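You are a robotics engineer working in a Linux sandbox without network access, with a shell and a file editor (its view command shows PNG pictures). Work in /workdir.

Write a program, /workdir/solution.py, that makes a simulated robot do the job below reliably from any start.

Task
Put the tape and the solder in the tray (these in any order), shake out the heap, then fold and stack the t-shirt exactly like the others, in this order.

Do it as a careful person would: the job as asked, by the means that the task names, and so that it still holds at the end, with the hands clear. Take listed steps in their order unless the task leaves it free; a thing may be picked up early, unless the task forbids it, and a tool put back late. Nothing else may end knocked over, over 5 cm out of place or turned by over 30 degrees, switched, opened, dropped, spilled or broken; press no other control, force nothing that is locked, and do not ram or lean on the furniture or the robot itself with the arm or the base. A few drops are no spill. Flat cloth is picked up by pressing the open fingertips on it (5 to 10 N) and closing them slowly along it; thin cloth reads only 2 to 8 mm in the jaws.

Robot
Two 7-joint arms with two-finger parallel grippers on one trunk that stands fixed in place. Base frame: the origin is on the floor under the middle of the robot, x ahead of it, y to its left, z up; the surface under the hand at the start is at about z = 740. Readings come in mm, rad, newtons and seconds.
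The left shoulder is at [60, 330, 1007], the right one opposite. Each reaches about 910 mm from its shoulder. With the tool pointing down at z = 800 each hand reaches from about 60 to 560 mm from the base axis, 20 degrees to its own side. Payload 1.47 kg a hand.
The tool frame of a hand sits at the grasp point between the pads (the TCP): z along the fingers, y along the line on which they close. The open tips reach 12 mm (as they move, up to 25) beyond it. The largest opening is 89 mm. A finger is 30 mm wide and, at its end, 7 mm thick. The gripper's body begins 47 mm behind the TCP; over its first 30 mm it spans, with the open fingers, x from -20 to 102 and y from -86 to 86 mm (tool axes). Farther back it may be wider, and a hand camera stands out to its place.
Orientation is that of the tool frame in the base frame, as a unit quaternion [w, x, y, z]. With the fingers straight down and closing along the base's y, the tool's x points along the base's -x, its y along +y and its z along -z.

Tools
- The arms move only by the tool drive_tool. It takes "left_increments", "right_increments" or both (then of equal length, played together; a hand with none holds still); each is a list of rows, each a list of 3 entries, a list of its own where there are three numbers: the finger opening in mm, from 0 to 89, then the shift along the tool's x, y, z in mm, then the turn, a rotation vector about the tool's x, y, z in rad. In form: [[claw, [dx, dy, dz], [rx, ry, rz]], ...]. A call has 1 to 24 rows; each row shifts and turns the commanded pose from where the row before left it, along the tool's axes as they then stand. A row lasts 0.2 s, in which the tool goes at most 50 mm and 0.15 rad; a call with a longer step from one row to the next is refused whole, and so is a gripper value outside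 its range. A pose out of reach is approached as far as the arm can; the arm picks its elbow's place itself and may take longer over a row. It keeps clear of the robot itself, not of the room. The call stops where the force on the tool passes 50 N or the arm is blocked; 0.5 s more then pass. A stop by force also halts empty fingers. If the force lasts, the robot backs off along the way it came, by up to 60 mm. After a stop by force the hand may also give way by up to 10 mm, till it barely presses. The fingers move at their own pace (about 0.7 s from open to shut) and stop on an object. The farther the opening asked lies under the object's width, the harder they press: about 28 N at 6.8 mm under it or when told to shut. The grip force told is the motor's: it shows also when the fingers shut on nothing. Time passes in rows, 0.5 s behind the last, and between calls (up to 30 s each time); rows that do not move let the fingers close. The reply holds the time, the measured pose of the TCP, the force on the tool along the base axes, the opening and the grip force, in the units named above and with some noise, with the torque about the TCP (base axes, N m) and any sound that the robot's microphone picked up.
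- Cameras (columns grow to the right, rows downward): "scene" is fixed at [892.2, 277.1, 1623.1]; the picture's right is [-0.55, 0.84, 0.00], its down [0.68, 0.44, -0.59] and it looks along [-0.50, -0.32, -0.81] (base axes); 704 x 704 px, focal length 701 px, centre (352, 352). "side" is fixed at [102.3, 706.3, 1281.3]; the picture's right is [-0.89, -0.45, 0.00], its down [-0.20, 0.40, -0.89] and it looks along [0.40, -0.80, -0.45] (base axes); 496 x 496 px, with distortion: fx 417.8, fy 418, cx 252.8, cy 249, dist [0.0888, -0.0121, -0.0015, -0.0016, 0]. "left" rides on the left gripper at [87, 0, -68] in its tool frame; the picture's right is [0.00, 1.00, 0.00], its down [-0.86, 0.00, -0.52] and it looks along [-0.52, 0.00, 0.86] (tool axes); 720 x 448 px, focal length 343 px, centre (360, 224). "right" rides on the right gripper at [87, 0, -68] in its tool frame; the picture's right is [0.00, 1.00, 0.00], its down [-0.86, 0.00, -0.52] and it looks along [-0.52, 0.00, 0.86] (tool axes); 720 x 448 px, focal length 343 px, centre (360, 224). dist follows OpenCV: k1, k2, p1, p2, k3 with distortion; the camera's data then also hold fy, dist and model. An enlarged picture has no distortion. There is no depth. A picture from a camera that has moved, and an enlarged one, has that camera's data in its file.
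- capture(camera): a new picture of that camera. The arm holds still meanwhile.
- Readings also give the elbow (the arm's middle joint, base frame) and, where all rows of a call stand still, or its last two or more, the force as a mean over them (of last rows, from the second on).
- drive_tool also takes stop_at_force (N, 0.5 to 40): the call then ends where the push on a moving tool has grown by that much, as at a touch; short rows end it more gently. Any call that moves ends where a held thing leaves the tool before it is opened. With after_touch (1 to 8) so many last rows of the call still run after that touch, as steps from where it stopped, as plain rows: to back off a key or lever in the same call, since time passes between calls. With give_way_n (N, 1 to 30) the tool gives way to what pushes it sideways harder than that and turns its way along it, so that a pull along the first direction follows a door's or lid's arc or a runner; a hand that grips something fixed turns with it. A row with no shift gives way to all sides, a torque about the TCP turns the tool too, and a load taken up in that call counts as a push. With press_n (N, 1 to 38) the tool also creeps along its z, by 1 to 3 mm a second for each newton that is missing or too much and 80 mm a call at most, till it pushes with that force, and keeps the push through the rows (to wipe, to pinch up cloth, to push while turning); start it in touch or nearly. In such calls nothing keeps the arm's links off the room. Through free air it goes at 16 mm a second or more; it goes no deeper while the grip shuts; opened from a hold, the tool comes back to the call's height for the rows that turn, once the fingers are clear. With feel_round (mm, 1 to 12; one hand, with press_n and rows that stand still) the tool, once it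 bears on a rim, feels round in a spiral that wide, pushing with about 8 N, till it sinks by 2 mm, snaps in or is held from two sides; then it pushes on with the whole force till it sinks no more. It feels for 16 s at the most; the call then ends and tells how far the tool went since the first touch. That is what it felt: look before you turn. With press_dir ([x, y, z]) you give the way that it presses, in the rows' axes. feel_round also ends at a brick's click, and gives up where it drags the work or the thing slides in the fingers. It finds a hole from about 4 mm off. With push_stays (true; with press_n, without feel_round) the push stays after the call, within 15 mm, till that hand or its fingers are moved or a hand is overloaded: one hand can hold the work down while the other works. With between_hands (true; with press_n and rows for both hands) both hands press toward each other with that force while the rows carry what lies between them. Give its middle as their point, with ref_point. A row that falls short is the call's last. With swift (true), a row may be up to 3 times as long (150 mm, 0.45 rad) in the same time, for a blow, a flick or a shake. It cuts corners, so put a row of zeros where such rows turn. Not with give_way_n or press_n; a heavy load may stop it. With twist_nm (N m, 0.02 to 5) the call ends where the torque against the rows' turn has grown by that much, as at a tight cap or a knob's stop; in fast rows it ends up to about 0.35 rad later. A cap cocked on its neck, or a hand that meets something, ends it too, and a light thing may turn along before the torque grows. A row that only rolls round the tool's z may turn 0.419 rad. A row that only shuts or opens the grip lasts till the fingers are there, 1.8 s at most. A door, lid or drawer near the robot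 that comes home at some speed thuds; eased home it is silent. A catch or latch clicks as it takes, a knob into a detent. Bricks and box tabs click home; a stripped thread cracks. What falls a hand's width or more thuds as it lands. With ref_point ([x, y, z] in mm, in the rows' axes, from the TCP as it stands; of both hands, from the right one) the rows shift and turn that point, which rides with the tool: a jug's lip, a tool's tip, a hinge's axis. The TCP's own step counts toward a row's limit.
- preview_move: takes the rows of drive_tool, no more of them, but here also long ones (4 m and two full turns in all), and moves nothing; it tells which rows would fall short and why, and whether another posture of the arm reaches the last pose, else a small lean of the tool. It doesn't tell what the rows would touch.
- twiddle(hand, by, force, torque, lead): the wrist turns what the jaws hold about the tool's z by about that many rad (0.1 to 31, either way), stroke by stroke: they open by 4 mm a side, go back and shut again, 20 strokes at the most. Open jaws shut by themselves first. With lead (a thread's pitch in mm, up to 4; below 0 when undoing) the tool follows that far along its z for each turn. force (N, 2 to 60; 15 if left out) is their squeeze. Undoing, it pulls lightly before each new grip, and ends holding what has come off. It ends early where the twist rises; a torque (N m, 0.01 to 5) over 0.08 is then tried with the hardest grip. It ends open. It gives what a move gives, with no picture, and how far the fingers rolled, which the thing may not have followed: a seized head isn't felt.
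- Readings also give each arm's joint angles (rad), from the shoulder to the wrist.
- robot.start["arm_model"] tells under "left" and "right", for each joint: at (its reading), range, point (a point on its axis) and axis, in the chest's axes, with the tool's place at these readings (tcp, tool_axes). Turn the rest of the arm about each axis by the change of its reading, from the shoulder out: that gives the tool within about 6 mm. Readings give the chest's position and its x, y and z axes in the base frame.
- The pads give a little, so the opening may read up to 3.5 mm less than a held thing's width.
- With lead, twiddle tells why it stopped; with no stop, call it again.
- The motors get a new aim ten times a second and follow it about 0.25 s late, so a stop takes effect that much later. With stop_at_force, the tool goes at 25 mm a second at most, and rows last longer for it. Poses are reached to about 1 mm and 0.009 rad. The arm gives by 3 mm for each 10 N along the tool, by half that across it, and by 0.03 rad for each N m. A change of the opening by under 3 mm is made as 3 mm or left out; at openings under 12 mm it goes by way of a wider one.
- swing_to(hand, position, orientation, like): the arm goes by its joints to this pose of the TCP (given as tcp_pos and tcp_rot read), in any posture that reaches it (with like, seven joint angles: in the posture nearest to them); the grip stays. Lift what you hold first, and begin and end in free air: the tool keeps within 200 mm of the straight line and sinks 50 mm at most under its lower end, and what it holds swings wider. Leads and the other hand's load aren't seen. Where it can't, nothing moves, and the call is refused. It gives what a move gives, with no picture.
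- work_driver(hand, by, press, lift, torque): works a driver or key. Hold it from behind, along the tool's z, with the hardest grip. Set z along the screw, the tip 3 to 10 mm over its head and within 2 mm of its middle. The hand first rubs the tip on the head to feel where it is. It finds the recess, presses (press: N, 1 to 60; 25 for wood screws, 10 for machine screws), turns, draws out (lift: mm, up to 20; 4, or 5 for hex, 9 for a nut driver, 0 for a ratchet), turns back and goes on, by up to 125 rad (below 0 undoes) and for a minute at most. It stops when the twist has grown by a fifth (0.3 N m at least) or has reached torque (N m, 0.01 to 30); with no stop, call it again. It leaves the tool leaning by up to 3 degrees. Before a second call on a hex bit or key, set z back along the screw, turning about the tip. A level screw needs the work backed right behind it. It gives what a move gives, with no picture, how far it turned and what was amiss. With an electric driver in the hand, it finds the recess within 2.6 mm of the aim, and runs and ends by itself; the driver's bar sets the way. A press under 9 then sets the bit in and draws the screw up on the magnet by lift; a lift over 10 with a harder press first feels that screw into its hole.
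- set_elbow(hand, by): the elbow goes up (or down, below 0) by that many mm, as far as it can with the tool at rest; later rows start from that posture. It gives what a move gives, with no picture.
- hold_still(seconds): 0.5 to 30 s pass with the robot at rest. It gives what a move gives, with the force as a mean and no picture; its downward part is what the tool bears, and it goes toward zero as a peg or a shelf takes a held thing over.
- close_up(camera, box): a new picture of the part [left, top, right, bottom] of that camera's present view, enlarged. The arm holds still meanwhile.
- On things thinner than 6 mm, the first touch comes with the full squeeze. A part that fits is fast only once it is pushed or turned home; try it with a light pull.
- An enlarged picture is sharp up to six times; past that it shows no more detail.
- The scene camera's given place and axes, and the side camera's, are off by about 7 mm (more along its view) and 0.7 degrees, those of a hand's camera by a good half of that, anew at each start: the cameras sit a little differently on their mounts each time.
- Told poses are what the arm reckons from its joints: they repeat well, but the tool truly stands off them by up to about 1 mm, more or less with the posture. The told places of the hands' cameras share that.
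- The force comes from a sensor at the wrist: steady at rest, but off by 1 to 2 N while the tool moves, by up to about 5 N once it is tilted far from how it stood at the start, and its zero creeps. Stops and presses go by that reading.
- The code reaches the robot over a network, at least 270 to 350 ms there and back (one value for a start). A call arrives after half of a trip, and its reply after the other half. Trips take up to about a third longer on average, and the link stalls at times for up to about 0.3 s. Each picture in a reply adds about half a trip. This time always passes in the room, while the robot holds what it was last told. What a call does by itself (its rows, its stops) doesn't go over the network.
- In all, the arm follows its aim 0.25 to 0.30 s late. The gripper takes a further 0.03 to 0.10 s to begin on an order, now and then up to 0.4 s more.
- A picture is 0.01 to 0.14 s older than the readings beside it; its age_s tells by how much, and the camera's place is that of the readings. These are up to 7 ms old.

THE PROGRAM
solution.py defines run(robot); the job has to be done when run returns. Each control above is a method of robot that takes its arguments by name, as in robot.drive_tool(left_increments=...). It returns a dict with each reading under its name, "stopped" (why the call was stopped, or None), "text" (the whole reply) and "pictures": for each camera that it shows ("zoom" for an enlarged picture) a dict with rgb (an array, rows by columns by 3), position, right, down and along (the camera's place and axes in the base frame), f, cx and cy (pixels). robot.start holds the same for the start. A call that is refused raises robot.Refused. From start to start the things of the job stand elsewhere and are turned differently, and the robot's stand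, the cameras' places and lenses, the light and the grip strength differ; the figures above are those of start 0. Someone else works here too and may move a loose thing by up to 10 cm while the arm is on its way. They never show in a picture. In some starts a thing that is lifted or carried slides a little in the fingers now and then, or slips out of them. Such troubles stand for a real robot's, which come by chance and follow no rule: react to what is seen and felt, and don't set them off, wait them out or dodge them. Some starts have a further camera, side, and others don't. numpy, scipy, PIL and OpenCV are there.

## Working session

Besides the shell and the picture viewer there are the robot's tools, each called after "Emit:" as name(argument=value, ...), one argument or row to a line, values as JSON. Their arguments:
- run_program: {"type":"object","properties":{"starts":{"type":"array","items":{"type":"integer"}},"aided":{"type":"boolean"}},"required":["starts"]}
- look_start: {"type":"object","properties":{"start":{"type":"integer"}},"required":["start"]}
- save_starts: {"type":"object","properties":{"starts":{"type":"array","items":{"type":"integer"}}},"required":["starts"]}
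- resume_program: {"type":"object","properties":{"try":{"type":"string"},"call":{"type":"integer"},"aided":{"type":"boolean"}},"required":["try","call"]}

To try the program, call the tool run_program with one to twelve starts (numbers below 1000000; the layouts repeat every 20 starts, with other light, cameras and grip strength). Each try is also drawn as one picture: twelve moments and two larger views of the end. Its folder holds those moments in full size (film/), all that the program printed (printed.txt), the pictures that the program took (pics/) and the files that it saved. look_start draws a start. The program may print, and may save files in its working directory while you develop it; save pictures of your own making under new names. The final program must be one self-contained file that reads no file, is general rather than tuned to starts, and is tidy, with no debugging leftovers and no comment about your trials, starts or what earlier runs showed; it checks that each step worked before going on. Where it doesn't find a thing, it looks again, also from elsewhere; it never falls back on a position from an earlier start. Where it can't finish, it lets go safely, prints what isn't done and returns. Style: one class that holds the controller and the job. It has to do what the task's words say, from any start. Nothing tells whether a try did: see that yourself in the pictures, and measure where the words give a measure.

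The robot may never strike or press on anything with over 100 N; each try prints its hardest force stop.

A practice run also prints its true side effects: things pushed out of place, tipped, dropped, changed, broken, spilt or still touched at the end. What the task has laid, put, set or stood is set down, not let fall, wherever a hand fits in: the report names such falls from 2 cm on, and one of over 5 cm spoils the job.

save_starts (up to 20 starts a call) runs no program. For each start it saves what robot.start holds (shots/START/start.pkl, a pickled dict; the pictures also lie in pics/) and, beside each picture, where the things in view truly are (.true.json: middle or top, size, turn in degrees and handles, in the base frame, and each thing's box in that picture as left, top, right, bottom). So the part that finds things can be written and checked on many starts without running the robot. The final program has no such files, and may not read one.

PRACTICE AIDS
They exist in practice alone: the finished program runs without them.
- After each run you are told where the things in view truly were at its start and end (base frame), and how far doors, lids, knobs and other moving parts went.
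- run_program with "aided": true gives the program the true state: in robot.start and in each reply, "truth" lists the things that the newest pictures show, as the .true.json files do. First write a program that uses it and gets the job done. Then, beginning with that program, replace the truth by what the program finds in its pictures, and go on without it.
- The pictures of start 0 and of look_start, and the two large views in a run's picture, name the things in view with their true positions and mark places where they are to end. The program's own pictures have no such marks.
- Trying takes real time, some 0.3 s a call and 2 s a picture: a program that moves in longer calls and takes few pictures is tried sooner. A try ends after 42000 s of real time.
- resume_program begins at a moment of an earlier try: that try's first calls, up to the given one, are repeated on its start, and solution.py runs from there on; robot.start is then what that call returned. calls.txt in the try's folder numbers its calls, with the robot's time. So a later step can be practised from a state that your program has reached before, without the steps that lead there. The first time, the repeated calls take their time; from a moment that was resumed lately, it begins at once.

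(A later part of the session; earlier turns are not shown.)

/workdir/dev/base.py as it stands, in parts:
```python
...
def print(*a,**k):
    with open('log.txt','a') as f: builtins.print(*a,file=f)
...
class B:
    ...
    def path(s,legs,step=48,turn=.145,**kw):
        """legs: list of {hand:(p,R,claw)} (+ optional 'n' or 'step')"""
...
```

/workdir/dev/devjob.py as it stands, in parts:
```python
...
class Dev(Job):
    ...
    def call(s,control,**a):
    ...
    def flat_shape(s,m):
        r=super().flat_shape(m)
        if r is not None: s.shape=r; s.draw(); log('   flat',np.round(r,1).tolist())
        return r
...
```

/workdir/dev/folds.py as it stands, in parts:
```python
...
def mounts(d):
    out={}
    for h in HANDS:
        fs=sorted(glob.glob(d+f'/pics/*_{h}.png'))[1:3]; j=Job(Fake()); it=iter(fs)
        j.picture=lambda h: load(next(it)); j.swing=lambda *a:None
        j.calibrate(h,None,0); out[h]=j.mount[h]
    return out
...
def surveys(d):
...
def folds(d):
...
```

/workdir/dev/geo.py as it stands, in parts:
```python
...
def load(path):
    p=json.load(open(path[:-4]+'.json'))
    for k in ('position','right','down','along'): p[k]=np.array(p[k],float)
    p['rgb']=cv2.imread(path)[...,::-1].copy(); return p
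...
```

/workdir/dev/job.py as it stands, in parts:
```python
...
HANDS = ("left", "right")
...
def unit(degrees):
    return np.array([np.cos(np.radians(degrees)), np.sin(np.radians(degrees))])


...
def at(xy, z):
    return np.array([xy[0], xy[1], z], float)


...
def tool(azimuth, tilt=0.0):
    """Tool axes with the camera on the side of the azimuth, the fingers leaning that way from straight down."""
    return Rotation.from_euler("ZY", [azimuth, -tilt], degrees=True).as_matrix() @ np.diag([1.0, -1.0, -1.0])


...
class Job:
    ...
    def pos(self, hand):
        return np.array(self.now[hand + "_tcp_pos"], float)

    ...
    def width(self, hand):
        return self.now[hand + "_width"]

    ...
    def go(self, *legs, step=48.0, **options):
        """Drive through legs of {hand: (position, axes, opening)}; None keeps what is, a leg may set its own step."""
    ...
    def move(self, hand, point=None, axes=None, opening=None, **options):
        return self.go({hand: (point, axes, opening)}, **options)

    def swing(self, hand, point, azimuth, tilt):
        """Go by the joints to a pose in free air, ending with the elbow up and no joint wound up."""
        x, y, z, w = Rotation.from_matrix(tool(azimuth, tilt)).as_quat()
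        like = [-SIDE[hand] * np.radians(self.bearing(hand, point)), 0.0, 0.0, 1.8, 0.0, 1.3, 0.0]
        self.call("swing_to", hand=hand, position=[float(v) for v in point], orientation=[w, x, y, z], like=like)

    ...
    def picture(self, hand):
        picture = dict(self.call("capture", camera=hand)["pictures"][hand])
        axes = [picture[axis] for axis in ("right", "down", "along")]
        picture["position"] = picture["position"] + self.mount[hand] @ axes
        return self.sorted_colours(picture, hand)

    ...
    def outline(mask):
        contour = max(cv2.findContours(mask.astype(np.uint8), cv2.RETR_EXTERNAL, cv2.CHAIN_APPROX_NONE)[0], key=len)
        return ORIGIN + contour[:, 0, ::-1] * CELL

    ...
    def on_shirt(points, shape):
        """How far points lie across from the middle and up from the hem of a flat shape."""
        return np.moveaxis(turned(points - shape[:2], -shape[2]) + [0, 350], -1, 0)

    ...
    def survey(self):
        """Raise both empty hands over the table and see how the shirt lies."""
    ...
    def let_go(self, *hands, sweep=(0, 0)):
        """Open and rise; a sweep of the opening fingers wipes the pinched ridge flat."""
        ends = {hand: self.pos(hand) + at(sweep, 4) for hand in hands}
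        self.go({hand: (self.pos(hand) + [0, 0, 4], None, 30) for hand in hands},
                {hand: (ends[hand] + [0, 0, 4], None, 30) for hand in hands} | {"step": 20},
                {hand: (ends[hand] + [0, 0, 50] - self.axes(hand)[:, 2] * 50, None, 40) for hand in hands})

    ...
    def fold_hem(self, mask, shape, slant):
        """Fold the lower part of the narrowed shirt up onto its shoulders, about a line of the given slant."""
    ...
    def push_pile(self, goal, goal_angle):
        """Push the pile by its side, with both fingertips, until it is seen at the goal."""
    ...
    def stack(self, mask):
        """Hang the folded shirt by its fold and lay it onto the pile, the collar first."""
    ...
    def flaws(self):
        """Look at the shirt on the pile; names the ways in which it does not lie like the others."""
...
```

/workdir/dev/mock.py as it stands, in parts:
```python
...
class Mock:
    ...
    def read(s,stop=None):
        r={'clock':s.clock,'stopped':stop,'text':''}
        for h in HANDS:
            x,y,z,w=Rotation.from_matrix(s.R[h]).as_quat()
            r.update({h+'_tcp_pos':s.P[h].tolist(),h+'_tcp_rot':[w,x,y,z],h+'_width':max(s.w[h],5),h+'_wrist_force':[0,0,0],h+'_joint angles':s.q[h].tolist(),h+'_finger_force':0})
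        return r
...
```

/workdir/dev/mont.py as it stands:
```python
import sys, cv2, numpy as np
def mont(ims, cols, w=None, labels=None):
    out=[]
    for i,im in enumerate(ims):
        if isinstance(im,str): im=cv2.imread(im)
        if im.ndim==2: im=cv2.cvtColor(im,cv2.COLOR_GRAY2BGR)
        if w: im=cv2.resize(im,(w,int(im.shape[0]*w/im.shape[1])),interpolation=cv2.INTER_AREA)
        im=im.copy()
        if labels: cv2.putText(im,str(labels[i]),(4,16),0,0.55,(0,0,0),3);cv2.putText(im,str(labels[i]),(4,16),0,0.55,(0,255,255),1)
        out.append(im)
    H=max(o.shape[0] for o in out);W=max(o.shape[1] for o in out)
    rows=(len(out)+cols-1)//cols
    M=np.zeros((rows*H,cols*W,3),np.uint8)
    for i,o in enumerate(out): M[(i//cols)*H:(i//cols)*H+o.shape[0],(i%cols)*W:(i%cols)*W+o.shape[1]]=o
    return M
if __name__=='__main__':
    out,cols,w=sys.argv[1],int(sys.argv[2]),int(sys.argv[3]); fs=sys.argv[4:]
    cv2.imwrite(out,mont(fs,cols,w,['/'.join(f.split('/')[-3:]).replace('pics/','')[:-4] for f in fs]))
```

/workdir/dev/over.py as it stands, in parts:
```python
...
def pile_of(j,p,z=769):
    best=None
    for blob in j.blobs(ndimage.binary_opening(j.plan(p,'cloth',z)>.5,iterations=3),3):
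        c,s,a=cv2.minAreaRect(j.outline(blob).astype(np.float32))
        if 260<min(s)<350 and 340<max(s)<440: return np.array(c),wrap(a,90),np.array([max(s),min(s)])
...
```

```bash
cd /workdir && ls runs/045_start72/pics | head -5; for s in 64 65 66 68 69 72 73 74 75; do echo -n "$s: "; ls runs/045_start$s/pics | grep -c side; done; python - <<'E'
import json,glob
for s in (64,65,66,68,69,72,73,74,75):
    for f in sorted(glob.glob(f'/workdir/runs/045_start{s}/pics/000_s*.json')):
        d=json.load(open(f)); print(s,f[-14:],{k:d[k] for k in d if k in('position','along')})
E
cat > dev/exp.py <<'E'
"""experiments resumed from the survey before the hem fold"""
import sys; sys.path.insert(0,'/workdir/dev')
from devjob import *
def prepare(run,k=0):
    import folds, os
    d='runs/'+run; j,S=folds.surveys(d); M=folds.mounts(d)
    flats=[(kk,m,j.flat_shape(m)) for kk,m,L,_ in S if L<1500 and j.flat_shape(m) is not None]
    kk,m,sh=flats[k]
    a,u=j.on_shirt(j.outline(m),sh); hem=(abs(a)<200)&(u<100); slant=np.polyfit(a[hem],u[hem],1)[0]/2
    g=[f for f in sorted(__import__('glob').glob(d+'/pics/*_right.png'))[1:] if 1300<folds.load(f)['position'][2]<1330 and folds.load(f)['position'][1]<-240][0]
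    pile=folds.pile_of(j,folds.pic(j,g,'right',M))
    pickle.dump(dict(mount=M,pile=pile,pile_home=pile[:2],wood=j.wood,flat=sh,slant=slant),open(f'/workdir/dev/{run}.pkl','wb')); print(kk,sh,slant,pile,M)
class Exp(Dev):
    def __init__(s,robot,run):
        super().__init__(robot); s.__dict__.update(pickle.load(open(f'/workdir/dev/{run}.pkl','rb')))
        for h in HANDS: s.claw[h]=0 if s.width(h)<12 else s.width(h)
    def peek(s,name,point,half=230,cams=('scene','side')):
        for cam in cams:
            try: p=s.call('capture',camera=cam)['pictures'][cam]
            except Trouble: continue
            r=np.asarray(point,float)-p['position']; d=r@p['along']; u,v=p['f']*(r@p['right'])/d+p['cx'],p['f']*(r@p['down'])/d+p['cy']; h=p['f']*half/d
            H,W=p['rgb'].shape[:2]; box=[int(max(0,u-h)),int(max(0,v-h)),int(min(W,u+h)),int(min(H,v+h))]
            if box[2]-box[0]<30 or box[3]-box[1]<30: continue
            try: z=s.call('close_up',camera=cam,box=box)['pictures']['zoom']
            except Trouble: continue
            cv2.imwrite(f'peek_{name}_{cam}.png',z['rgb'][...,::-1])
    def profile(s,name):
        c,a,_=s.pile
        s.go({'right':(at(c-[45,0],1210),tool(0,32),89)},step=90,swift=True)
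        pt=at(c+[0,330],850); s.swing('left',pt+[0,0,150],-70,45); s.move('left',pt,tool(-90,60),89)
        cv2.imwrite(f'peek_{name}_prof.png',s.picture('left')['rgb'][...,::-1]); s.move('left',pt+[0,0,200])
if __name__=='__main__': prepare(sys.argv[1],int(sys.argv[2]) if sys.argv[2:] else 0)
E
python dev/exp.py 045_start72
```

```text
000_left.json
000_left.png
000_right.json
000_right.png
000_scene.json
64: 2
65: 2
66: 2
68: 2
69: 2
72: 2
73: 2
74: 2
75: 2
64 000_scene.json {'position': [968.1, -88.4, 1665.3], 'along': [-0.5865, 0.0551, -0.8081]}
64 /000_side.json {'position': [613.4, 730.6, 1280.7], 'along': [-0.1937, -0.8499, -0.4901]}
65 000_scene.json {'position': [814.6, -426.5, 1686.4], 'along': [-0.4042, 0.385, -0.8297]}
65 /000_side.json {'position': [102.4, 756.5, 1143.4], 'along': [0.4715, -0.8384, -0.2733]}
66 000_scene.json {'position': [874.7, 469.5, 1487.3], 'along': [-0.5076, -0.5139, -0.6916]}
66 /000_side.json {'position': [162.4, 739.3, 1255.3], 'along': [0.3287, -0.8355, -0.4403]}
68 000_scene.json {'position': [958.5, 460.3, 1413.1], 'along': [-0.583, -0.5249, -0.6202]}
68 /000_side.json {'position': [931.7, -808.5, 1233.6], 'along': [-0.5693, 0.7319, -0.3745]}
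69 000_scene.json {'position': [662.0, 565.9, 1527.3], 'along': [-0.2676, -0.647, -0.714]}
69 /000_side.json {'position': [907.2, -751.5, 1314.9], 'along': [-0.5386, 0.7057, -0.4603]}
72 000_scene.json {'position': [802.1, 586.9, 1407.5], 'along': [-0.4211, -0.6662, -0.6155]}
72 /000_side.json {'position': [319.1, 1144.5, 1220.8], 'along': [0.0991, -0.9598, -0.2625]}
73 000_scene.json {'position': [674.7, 617.6, 1443.1], 'along': [-0.3039, -0.7111, -0.634]}
73 /000_side.json {'position': [116.6, 743.0, 1146.9], 'along': [0.3986, -0.8692, -0.2926]}
74 000_scene.json {'position': [854.4, 387.3, 1577.8], 'along': [-0.4493, -0.4326, -0.7816]}
74 /000_side.json {'position': [726.6, 745.1, 1119.2], 'along': [-0.3627, -0.9017, -0.2352]}
75 000_scene.json {'position': [829.3, -763.6, 1447.3], 'along': [-0.4445, 0.6601, -0.6056]}
75 /000_side.json {'position': [163.3, 757.1, 1089.8], 'along': [0.3685, -0.9015, -0.227]}
138 [553.71580686 -23.49070621  91.56834406   0.         900.        ] -0.005141039538645122 (array([ 544.98321533, -713.19000244]), 3.094058036804199, array([359.15139771, 282.50653076])) {'left': array([-1.33796419, -3.57721471, -5.82747111]), 'right': array([ 1.40662919, -0.54631386, -6.62412691])}
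```

```bash
cd /workdir && cat >> dev/exp.py <<'E'
def finish(j,hem=True):
    if hem:
        mask,_=j.survey(); j.watch='hem'; j.fold_hem(mask,j.flat,j.slant); j.watch=None
    mask,_=j.survey(); j.peek('pack',[440,-20,760],260)
    j.push_pile(np.array([475, j.outline(mask)[:, 1].min() - 195]), 8)
    m=j.survey()[0]; j.watch='stack'; j.stack(m); j.watch=None
    say(j.flaws()); j.peek('end',at(j.pile[0],790),240); j.profile('end')
_drive=Exp.drive
def drive(s,way,options):
    r=_drive(s,way,options)
    if getattr(s,'watch',None):
        s.w=getattr(s,'w',0)+1; p=(s.pos('left')+s.pos('right'))/2; s.peek('%02d%s'%(s.w,s.watch),[p[0],p[1],(p[2]+760)/2],max(200,(p[2]-700)/2+40),('side',))
    return r
Exp.drive=drive
E
python - <<'E'
s=open('/workdir/dev/exp.py').read()
l="if __name__=='__main__': prepare(sys.argv[1],int(sys.argv[2]) if sys.argv[2:] else 0)\n"
open('/workdir/dev/exp.py','w').write(s.replace(l,'')+l)
E
cat > solution.py <<'E'
import sys; sys.path.insert(0,'/workdir/dev')
from exp import *
def run(robot):
    finish(Exp(robot,'045_start72'))
E
```

```text
(no output)
```

Emit:
resume_program(
  try="045_start72",
  call=131,
  aided=true,
)

```text
start 72: the program ran to its end; ended at 410 s after 74 calls; force stops 0; side effects: odds tray was pushed out of place; shirt pile was pushed out of place; picture: runs/046_start72/film.png
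truly, at the start (base frame, mm): tape middle [346.0, -86.0, 749.0], turned -107.0 degrees; tray top [454.0, 84.0, 744.0], turned -73.0 degrees; solder middle [373.0, -408.0, 752.0], turned 71.0 degrees; red t-shirt middle [651.0, -219.0, 793.0], its own corners (two of the hem, then the upper outer ends) [[556.0, -192.0, 742.0], [605.0, -210.0, 741.0], [553.0, -300.0, 753.0], [573.0, -267.0, 744.0]], the middle of its top edge [675.0, -217.0, 833.0], 12% lying open; tray middle [454.0, 84.0, 753.0], turned -73.0 degrees
truly, at the end (base frame, mm): red t-shirt middle [462.0, -352.0, 794.0], its own corners (two of the hem, then the upper outer ends) [[582.0, -277.0, 784.0], [586.0, -397.0, 790.0], [569.0, -392.0, 805.0], [541.0, -263.0, 799.0]], the middle of its top edge [648.0, -331.0, 781.0], 28% lying open; folded red t-shirt middle [476.0, -345.0, 769.0], turned -81.0 degrees; folded red t-shirt middle [495.0, -342.0, 749.0], turned -83.0 degrees
[]
```

```bash
cd /workdir && cp dev/job.py solution.py && ls runs/046_start72 && grep -v '^[0-9]* capture\|close_up' runs/046_start72/log.txt | cut -c1-260 | head -70 && python - <<'E'
import sys,glob; sys.path.insert(0,'dev')
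from mont import *
fs=sorted(glob.glob('runs/046_start72/peek_*.png'))
cv2.imwrite('view/f.png',mont(fs,5,380,[f.split('peek_')[1] for f in fs]))
E
```

```text
calls.txt
film
film.png
log.txt
peek_01hem_side.png
peek_02hem_side.png
peek_03hem_side.png
peek_04hem_side.png
peek_05hem_side.png
peek_06hem_side.png
peek_07stack_side.png
peek_08stack_side.png
peek_09stack_side.png
peek_10stack_side.png
peek_11stack_side.png
peek_end_prof.png
peek_end_scene.png
peek_end_side.png
peek_pack_scene.png
peek_pack_side.png
pics
printed.txt
see01.png
see02.png
see03.png
solution.py
state.pkl
1 survey/survey 1 r2(+2) c291.4  l[440,149,1290] w0.0 F[0,0,-1] q[-0.4,-0.7,0.5,1.8,0.4,1.2,-0.0] | r[439,-210,1291] w0.0 F[0,-1,0] q[-0.4,-0.7,0.5,1.9,0.3,1.2,0.0] 
2 survey/survey 0 r3(+1) c292.7  l[440,149,1290] w0.0 F[0,0,-1] q[-0.4,-0.7,0.5,1.8,0.4,1.2,-0.0] | r[439,-210,1291] w0.0 F[0,-1,0] q[-0.4,-0.7,0.5,1.9,0.3,1.2,0.0] 
     {'top_z': 779.0, 'own_corners': [[895, 45, 765], [859, -78, 752], [337, -40, 763], [333, 62, 757]], 'lies_open': 0.47, 'neck': [278, -34, 702]}
   mask 1 area 160596 letters 0.0
   pinch {'left': ([884, 96], 2, [-1, 50]), 'right': ([884, -90], 2, [1, 50])} (44,)
5 pinch/pinch 7 r7(+2) c296.8  l[853,92,886] w44.0 F[0,0,1] q[-2.4,-1.1,2.5,1.2,0.5,0.2,0.2] | r[849,-92,882] w43.5 F[0,0,2] q[-2.4,-1.1,2.6,1.2,0.4,0.2,0.2] 
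8 pinch/pinch 4 r9(+1) c299.6  l[795,111,1031] w44.0 F[0,0,-1] q[-2.2,-0.7,2.4,1.5,0.4,0.3,0.1] 
11 pinch/swing 0 r13(+3) c305.2  l[795,112,1031] w44.0 F[0,0,-1] q[0.2,0.5,0.1,1.5,-0.8,0.4,0.9] 
12 pinch/pinch 4 r15(+1) c307.1  r[791,-111,1026] w43.5 F[0,-1,1] q[-2.2,-0.7,2.4,1.5,0.3,0.3,0.2] 
15 pinch/swing 0 r19(+3) c312.2  r[791,-111,1026] w43.5 F[0,-1,0] q[0.2,0.5,0.1,1.5,-0.8,0.4,0.9] 
16 pinch/pinch 8 r39(+20) c315.2  l[878,73,773] w3.6 F[-1,2,3] q[0.3,1.4,-0.1,0.7,-0.8,0.3,1.0] | r[876,-68,773] w7.1 F[-1,-1,5] q[0.3,1.4,-0.1,0.7,-0.8,0.3,1.0] 
     {'top_z': 779.0, 'own_corners': [[902, 43, 764], [862, -64, 760], [339, -41, 763], [334, 63, 757]], 'lies_open': 0.45, 'neck': [278, -34, 703]}
19 fold_hem/turn_over 20 r112(+60) c321.1  l[335,64,795] w3.6 F[0,0,0] q[0.6,0.0,0.2,2.7,-0.3,0.4,1.1] | r[343,-85,797] w6.9 F[0,-1,1] q[0.6,-0.0,0.1,2.7,-0.3,0.4,1.0] 
     {'top_z': 798.0, 'own_corners': [[349, 48, 782], [297, -60, 752], [323, -38, 755], [315, 61, 749]], 'lies_open': 0.23, 'neck': [279, -38, 694]}
22 fold_hem/let_go 4 r160(+34) c324.6  l[329,64,898] w39.6 F[0,0,0] q[0.7,-0.3,0.2,2.6,-0.1,0.7,0.9] | r[336,-85,900] w40.0 F[0,0,0] q[0.6,-0.3,0.1,2.6,-0.1,0.7,0.8] 
     {'top_z': 801.0, 'own_corners': [[337, 37, 796], [299, -58, 752], [324, -37, 756], [316, 62, 749]], 'lies_open': 0.23, 'neck': [279, -37, 694]}
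25 survey/survey 5 r164(+2) c328.4  l[440,150,1289] w0.0 F[0,0,0] q[0.6,-0.5,-0.0,1.9,-0.3,1.2,0.4] | r[440,-211,1289] w0.0 F[0,-1,0] q[0.5,-0.6,-0.0,1.9,-0.3,1.2,0.5] 
26 survey/survey 0 r165(+1) c329.7  l[441,150,1289] w0.0 F[0,0,-1] q[0.6,-0.5,-0.0,1.9,-0.3,1.2,0.4] | r[440,-211,1289] w0.0 F[0,-1,0] q[0.5,-0.6,-0.0,1.9,-0.3,1.2,0.5] 
   mask 2 area 77548 letters 8.0
33 find_pile/find_pile 6 r172(+2) c335.2  r[500,-712,1212] w88.8 F[1,1,2] q[1.1,-0.5,-1.6,1.4,-0.2,1.2,-0.6] 
   pile [543, -712] 3.8 [356, 283] [([543, -713, 769], None)]
35 finish/push_pile 18 r177(+3) c340.2  r[568,-873,821] w75.6 F[0,-1,0] q[1.8,-1.2,-2.1,1.1,-1.2,1.1,-1.9] 
36 finish/push_pile 4 r179(+2) c343.0  r[570,-869,794] w75.6 F[0,0,0] q[1.8,-1.2,-2.2,1.1,-1.3,1.0,-1.9] 
37 finish/push_pile 21 r186(+8) c348.2  r[528,-591,897] w75.6 F[0,0,0] q[1.4,-0.6,-1.7,2.1,-1.1,1.0,-1.4] 
38 find_pile/find_pile 5 r188(+2) c350.3  r[446,-426,1210] w88.8 F[0,0,1] q[0.6,-0.8,-0.5,2.1,-0.4,1.2,0.1] 
   pile [495, -430] 7.1 [359, 289] [([495, -427, 769], None)]
40 finish/push_pile 20 r193(+4) c355.9  r[534,-589,823] w75.6 F[0,0,0] q[1.7,-0.6,-2.1,2.1,-1.2,0.8,-1.3] 
41 finish/push_pile 4 r194(+2) c358.0  r[532,-588,793] w75.6 F[0,0,0] q[1.7,-0.7,-2.1,2.1,-1.3,0.8,-1.3] 
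42 finish/push_pile 11 r198(+4) c361.1  r[515,-513,898] w75.6 F[0,-1,0] q[1.4,-0.4,-1.6,2.3,-0.9,0.8,-1.4] 
43 find_pile/find_pile 5 r199(+1) c363.0  r[430,-347,1209] w88.8 F[0,0,0] q[0.5,-0.8,-0.3,2.2,-0.4,1.2,0.3] 
   pile [476, -347] 9.0 [359, 288] [([476, -344, 769], None)]
45 survey/survey 2 r202(+2) c365.6  l[440,150,1290] w0.0 F[0,0,-1] q[0.6,-0.5,-0.0,1.9,-0.3,1.2,0.4] | r[440,-212,1291] w0.0 F[0,0,1] q[0.5,-0.6,-0.0,1.9,-0.3,1.2,0.5] 
46 survey/survey 0 r203(+1) c367.0  l[440,150,1290] w0.0 F[0,0,-1] q[0.6,-0.5,-0.0,1.9,-0.3,1.2,0.4] | r[440,-212,1291] w0.0 F[0,0,1] q[0.5,-0.6,-0.0,1.9,-0.3,1.2,0.5] 
   mask 3 area 77544 letters 0.0
   pinch {'left': ([537, 96], 272, [-86, 0]), 'right': ([545, -132], 272, [-88, 0])} (60,)
49 pinch/pinch 5 r207(+3) c371.0  l[537,97,877] w60.1 F[0,0,0] q[0.8,0.3,-0.4,1.9,0.2,0.9,-1.2] | r[545,-131,878] w60.1 F[0,0,0] q[0.3,0.3,0.1,2.0,-0.0,0.9,1.9] 
52 pinch/pinch 7 r236(+28) c374.8  l[509,93,773] w8.0 F[1,-1,6] q[0.8,0.4,-0.3,2.1,0.2,0.6,-1.2] | r[518,-132,774] w8.4 F[0,-1,12] q[0.3,0.4,0.1,2.1,-0.1,0.6,2.0] 
     {'top_z': 800.0, 'own_corners': [[337, 41, 796], [297, -60, 752], [321, -38, 757], [315, 66, 749]], 'lies_open': 0.21, 'neck': [275, -34, 692]}
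55 finish/stack 24 r368(+114) c382.4  l[650,-208,1139] w7.6 F[0,0,-2] q[0.9,0.6,-0.3,1.1,0.3,0.5,-0.8] | r[681,-430,1139] w7.6 F[0,0,0] q[-0.1,0.4,-0.1,1.1,0.1,1.4,1.3] 
     {'top_z': 1159.0, 'own_corners': [[654, -266, 845], [670, -373, 841], [691, -368, 871], [665, -252, 904]], 'lies_open': 0.07, 'neck': [695, -305, 802]}
     {'top_z': 1159.0, 'own_corners': [[653, -266, 845], [668, -373, 841], [690, -368, 871], [664, -252, 904]], 'lies_open': 0.07, 'neck': [691, -306, 802]}
58 finish/stack 22 r483(+96) c388.8  l[321,-256,826] w7.6 F[1,0,1] q[1.4,0.7,-0.3,1.4,0.2,1.0,-0.4] | r[351,-484,824] w7.6 F[1,0,1] q[-0.2,-0.2,-0.3,2.7,-0.1,0.6,1.0] 
     {'top_z': 829.0, 'own_corners': [[582, -277, 785], [586, -397, 792], [568, -393, 805], [540, -263, 799]], 'lies_open': 0.27, 'neck': [648, -331, 781]}
61 stack/let_go 4 r534(+33) c392.2  l[321,-256,927] w39.6 F[0,0,0] q[1.3,0.6,-0.3,1.3,0.2,1.2,-0.4] | r[350,-483,927] w39.6 F[0,0,0] q[-0.2,-0.5,-0.3,2.6,-0.1,1.0,1.1] 
64 flaws/flaws 10 r538(+2) c397.0  l[441,150,1149] w39.6 F[0,0,-1] q[1.1,-0.6,-0.4,2.2,-0.6,1.1,0.7] | r[432,-349,1210] w88.3 F[0,-1,1] q[0.3,-0.7,-0.2,2.2,-0.2,1.2,0.1] 
## stacked []
## []
70 finish/profile 1 r543(+1) c401.4  r[431,-347,1210] w88.3 F[0,0,1] q[0.3,-0.7,-0.2,2.2,-0.2,1.2,0.1] 
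71 profile/swing 0 r545(+2) c405.5  l[476,-17,1000] w39.6 F[0,0,0] q[1.7,-0.2,-1.0,2.3,0.8,0.4,-1.3] 
72 finish/profile 4 r546(+1) c407.5  l[476,-17,850] w88.3 F[0,0,0] q[1.3,0.6,-1.0,2.2,1.8,1.3,-2.4] 
74 finish/profile 5 r548(+1) c409.8  l[476,-18,1051] w88.3 F[0,0,0] q[1.7,-0.1,-1.2,2.2,1.1,0.9,-1.8] 
```

View /workdir/view/f.png

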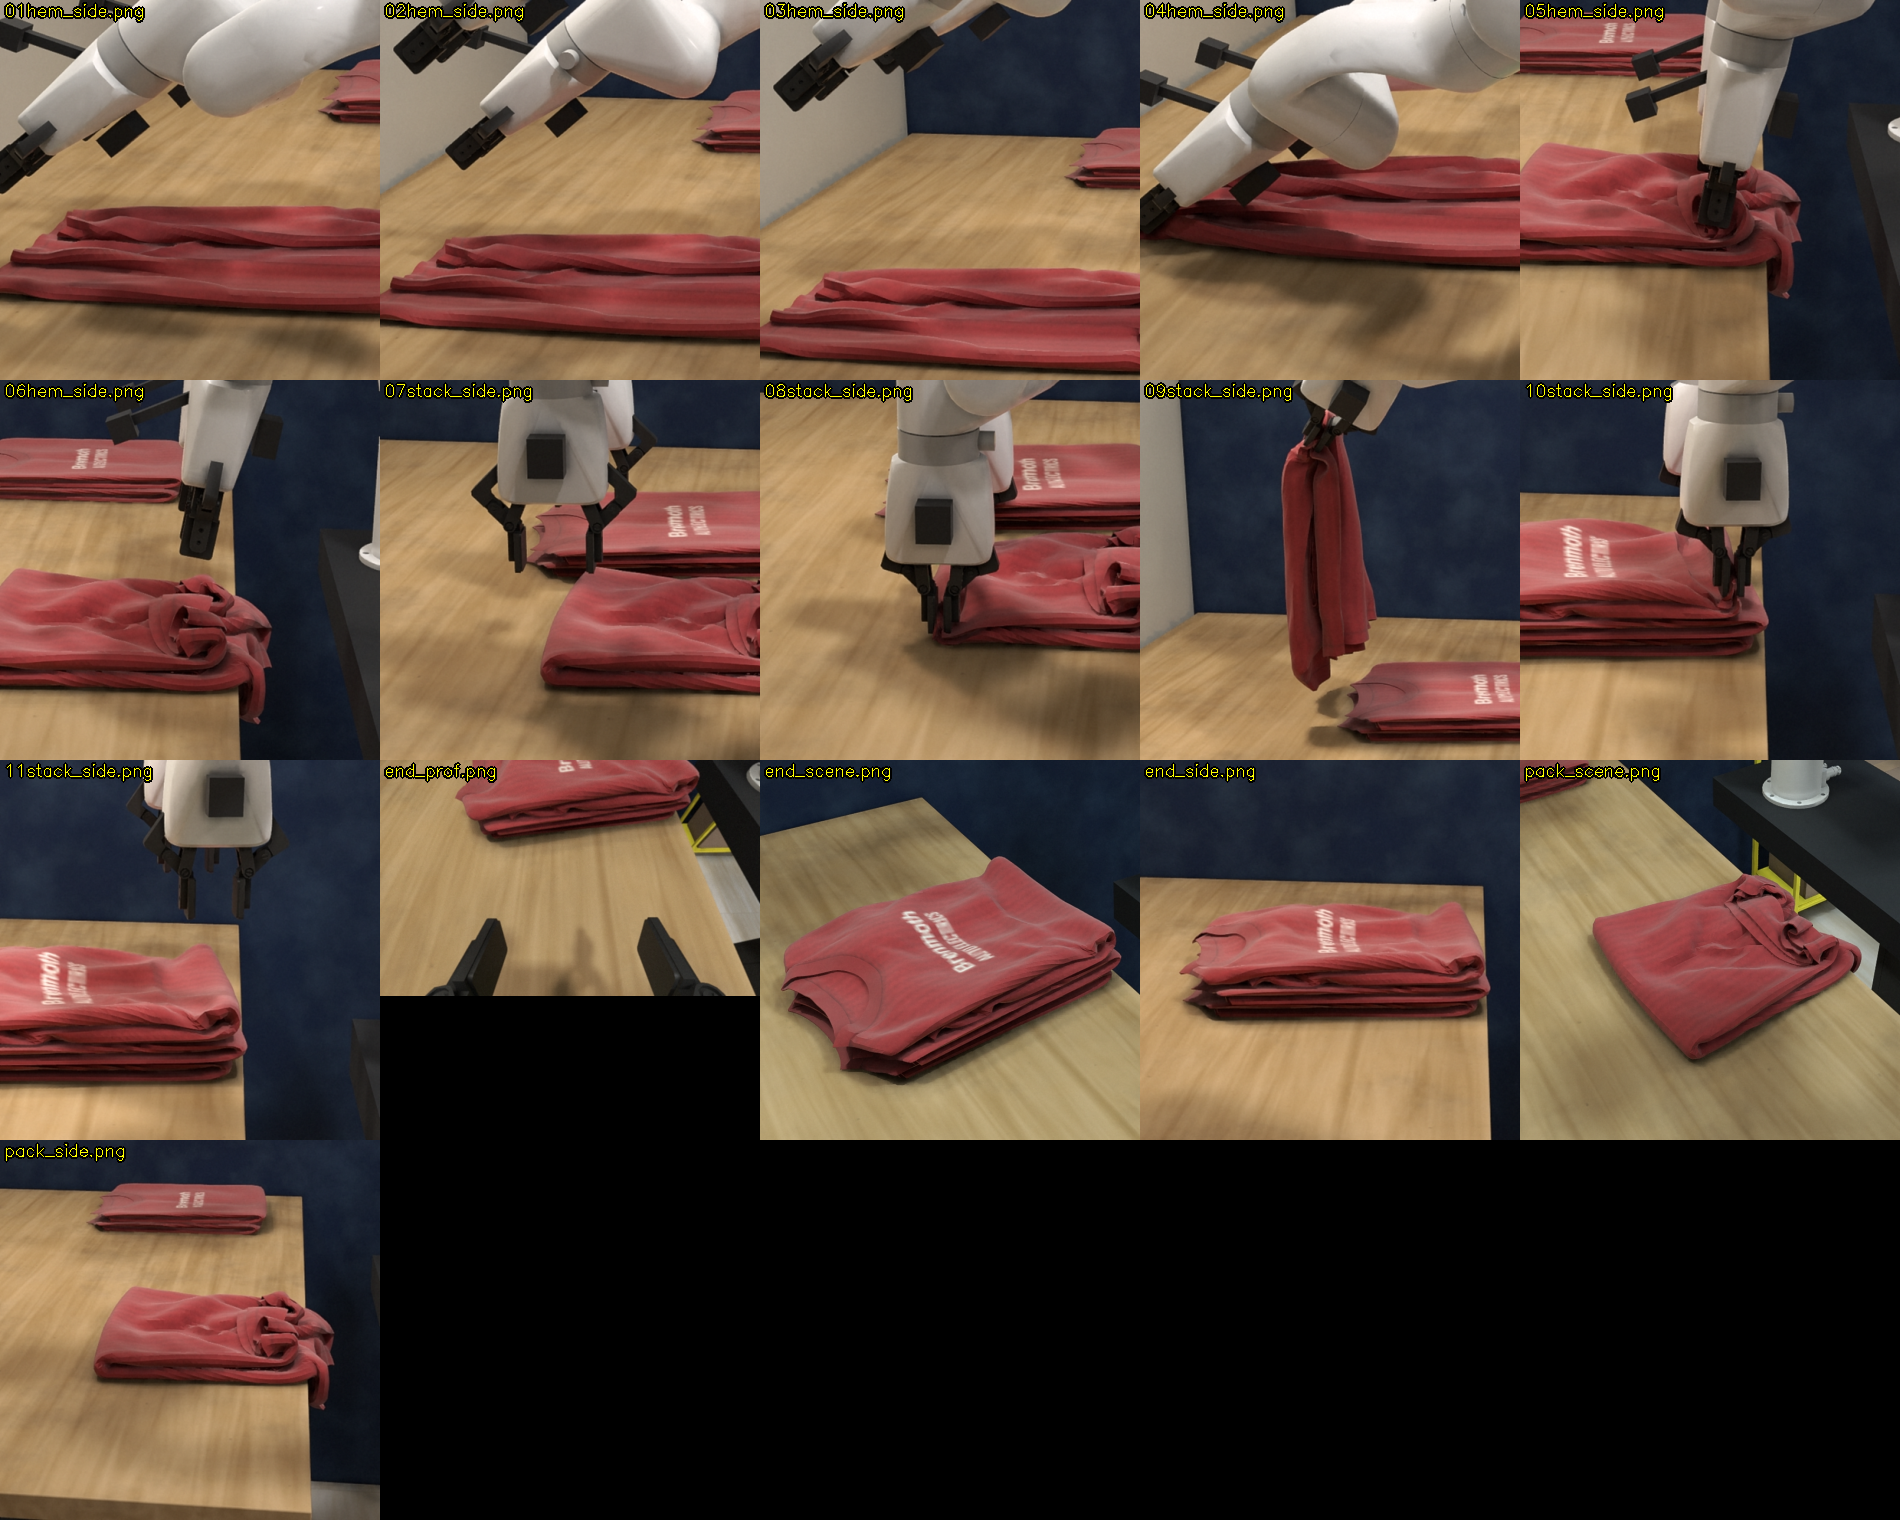

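```bash
cd /workdir && python dev/mont.py view/f.png 2 900 runs/046_start72/peek_end_scene.png runs/046_start72/peek_end_side.png runs/046_start72/peek_10stack_side.png runs/046_start72/peek_11stack_side.png; grep top_z runs/046_start72/log.txt | tail -3; python - <<'E'
import json,glob
for f in sorted(glob.glob('/workdir/runs/046_start72/pics/*.true.json'))[-3:]:
    print(f, [t for t in json.load(open(f)) if 'shirt' in str(t)] if isinstance(json.load(open(f)),list) else json.load(open(f)))
E
```

```text
     {'top_z': 1159.0, 'own_corners': [[654, -266, 845], [670, -373, 841], [691, -368, 871], [665, -252, 904]], 'lies_open': 0.07, 'neck': [695, -305, 802]}
     {'top_z': 1159.0, 'own_corners': [[653, -266, 845], [668, -373, 841], [690, -368, 871], [664, -252, 904]], 'lies_open': 0.07, 'neck': [691, -306, 802]}
     {'top_z': 829.0, 'own_corners': [[582, -277, 785], [586, -397, 792], [568, -393, 805], [540, -263, 799]], 'lies_open': 0.27, 'neck': [648, -331, 781]}
```

View /workdir/view/f.png

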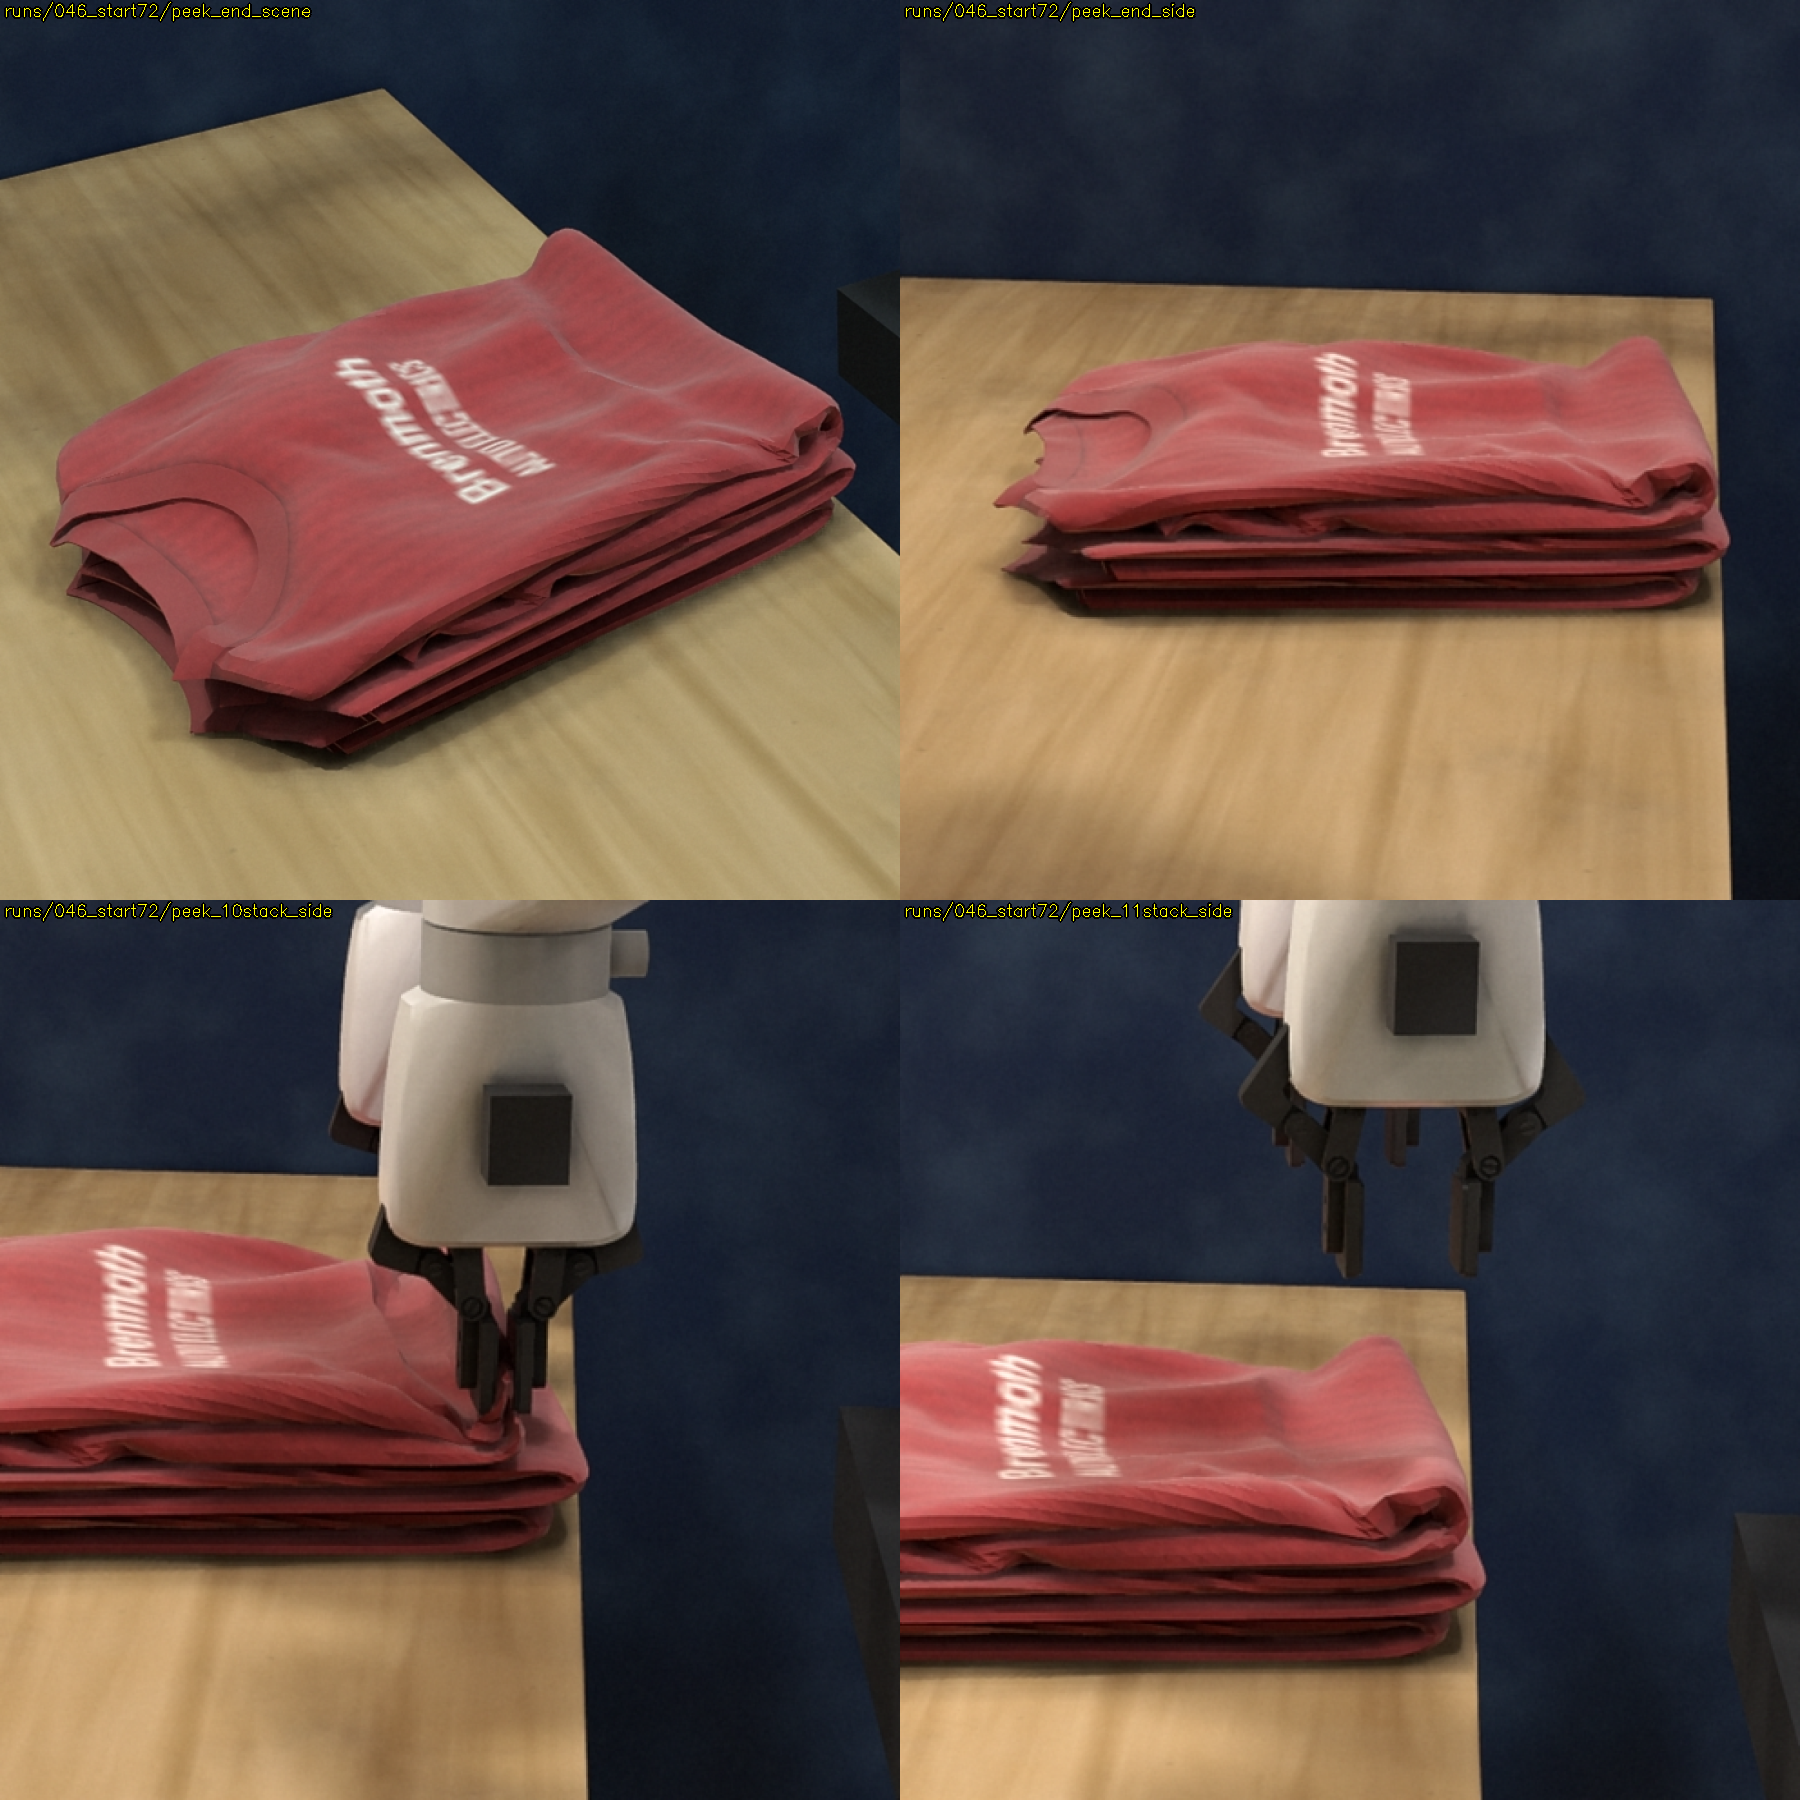

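```bash
cd /workdir && wc -l runs/046_start72/calls.txt && tail -24 runs/046_start72/calls.txt && head -3 runs/046_start72/calls.txt && cat >> dev/exp.py <<'E'
def last(robot,run='046_start72'):
    j=Exp(robot,'045_start72'); j.__dict__.update(pickle.load(open(f'/workdir/runs/{run}/state.pkl','rb'))); return j
def judge(j,name='end'):
    j.neck=0; f=j.flaws(); say(name,f,[t['top_z']-779 for t in j.truth if t['name']=='red t-shirt' and 'top_z' in t]); j.peek(name,at(j.pile[0],790),240)
E
python - <<'E'
s=open('/workdir/dev/exp.py').read()
l="if __name__=='__main__': prepare(sys.argv[1],int(sys.argv[2]) if sys.argv[2:] else 0)\n"
open('/workdir/dev/exp.py','w').write(s.replace(l,'')+l)
E
```

```text
205 runs/046_start72/calls.txt
182 371.9 s close_up
183 374.8 s drive_tool
184 375.2 s capture
185 375.7 s close_up
186 382.4 s drive_tool
187 382.8 s capture
188 383.3 s close_up
189 388.8 s drive_tool
190 389.1 s capture
191 389.6 s close_up
192 392.2 s drive_tool
193 392.6 s capture
194 393.2 s close_up
195 397.0 s drive_tool
196 397.3 s capture
197 397.9 s capture
198 398.4 s close_up
199 398.9 s capture
200 399.4 s close_up
201 401.4 s drive_tool
202 405.5 s swing_to
203 407.5 s drive_tool
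204 407.8 s capture
205 409.8 s drive_tool
1 0.2 s capture
2 4.7 s swing_to
3 5.1 s capture
```

```bash
cd /workdir && cat > solution.py <<'E'
import sys; sys.path.insert(0,'/workdir/dev')
from exp import *
def run(robot):
    j=last(robot); j.let_go(*HANDS,sweep=-unit(j.pile[1])*35); judge(j)
E
```

```text
(no output)
```

Emit:
resume_program(
  try="046_start72",
  call=189,
  aided=true,
)

```text
start 72: the program ran to its end; ended at 398 s after 7 calls; force stops 0; side effects: odds tray was pushed out of place; shirt pile was pushed out of place; picture: runs/047_start72/film.png
truly, at the start (base frame, mm): tape middle [346.0, -86.0, 749.0], turned -107.0 degrees; tray top [454.0, 84.0, 744.0], turned -73.0 degrees; solder middle [373.0, -408.0, 752.0], turned 71.0 degrees; red t-shirt middle [651.0, -219.0, 793.0], its own corners (two of the hem, then the upper outer ends) [[556.0, -192.0, 742.0], [605.0, -210.0, 741.0], [553.0, -300.0, 753.0], [573.0, -267.0, 744.0]], the middle of its top edge [675.0, -217.0, 833.0], 12% lying open; tray middle [454.0, 84.0, 753.0], turned -73.0 degrees
truly, at the end (base frame, mm): tape middle [937.0, 349.0, 753.0], turned -129.0 degrees; tray top [935.0, 322.0, 744.0], turned -95.0 degrees; solder middle [951.0, 291.0, 756.0], turned 49.0 degrees; red t-shirt middle [461.0, -352.0, 793.0], its own corners (two of the hem, then the upper outer ends) [[582.0, -277.0, 785.0], [586.0, -397.0, 791.0], [569.0, -392.0, 805.0], [541.0, -263.0, 799.0]], the middle of its top edge [648.0, -331.0, 781.0], 29% lying open; folded red t-shirt middle [476.0, -344.0, 769.0], turned -81.0 degrees
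end [] [44.0]
```

```bash
cd /workdir && cp dev/job.py solution.py && cat runs/047_start72/log.txt | cut -c1-220 && python dev/mont.py view/f.png 2 800 runs/046_start72/peek_end_scene.png runs/046_start72/peek_end_side.png runs/047_start72/peek_end_scene.png runs/047_start72/peek_end_side.png
```

```text
1 run/let_go 5 r27(+27) c391.4  l[286,-261,927] w39.6 F[0,0,0] q[1.4,0.6,-0.3,1.3,0.2,1.2,-0.3] | r[316,-489,928] w39.6 F[0,0,0] q[-0.3,-0.6,-0.3,2.7,-0.2,1.0,1.0] 
2 flaws/flaws 10 r29(+2) c395.2  l[440,150,1151] w39.6 F[0,0,-1] q[1.1,-0.6,-0.4,2.2,-0.6,1.1,0.7] | r[430,-348,1209] w88.8 F[0,0,1] q[0.3,-0.8,-0.2,2.2,-0.2,1.2,0.1] 
3 capture {'camera': 'right'} +1
     {'top_z': 823.0, 'own_corners': [[582, -277, 785], [586, -397, 791], [569, -392, 805], [541, -263, 799]], 'lies_open': 0.29, 'neck': [648, -331, 781]}
## stacked []
## end [] [44.0]
4 capture {'camera': 'scene'} +1
5 close_up {'camera': 'scene', 'box': [23, 106, 363, 446]} +1
6 capture {'camera': 'side'} +1
7 close_up {'camera': 'side', 'box': [149, 156, 353, 360]} +1
```

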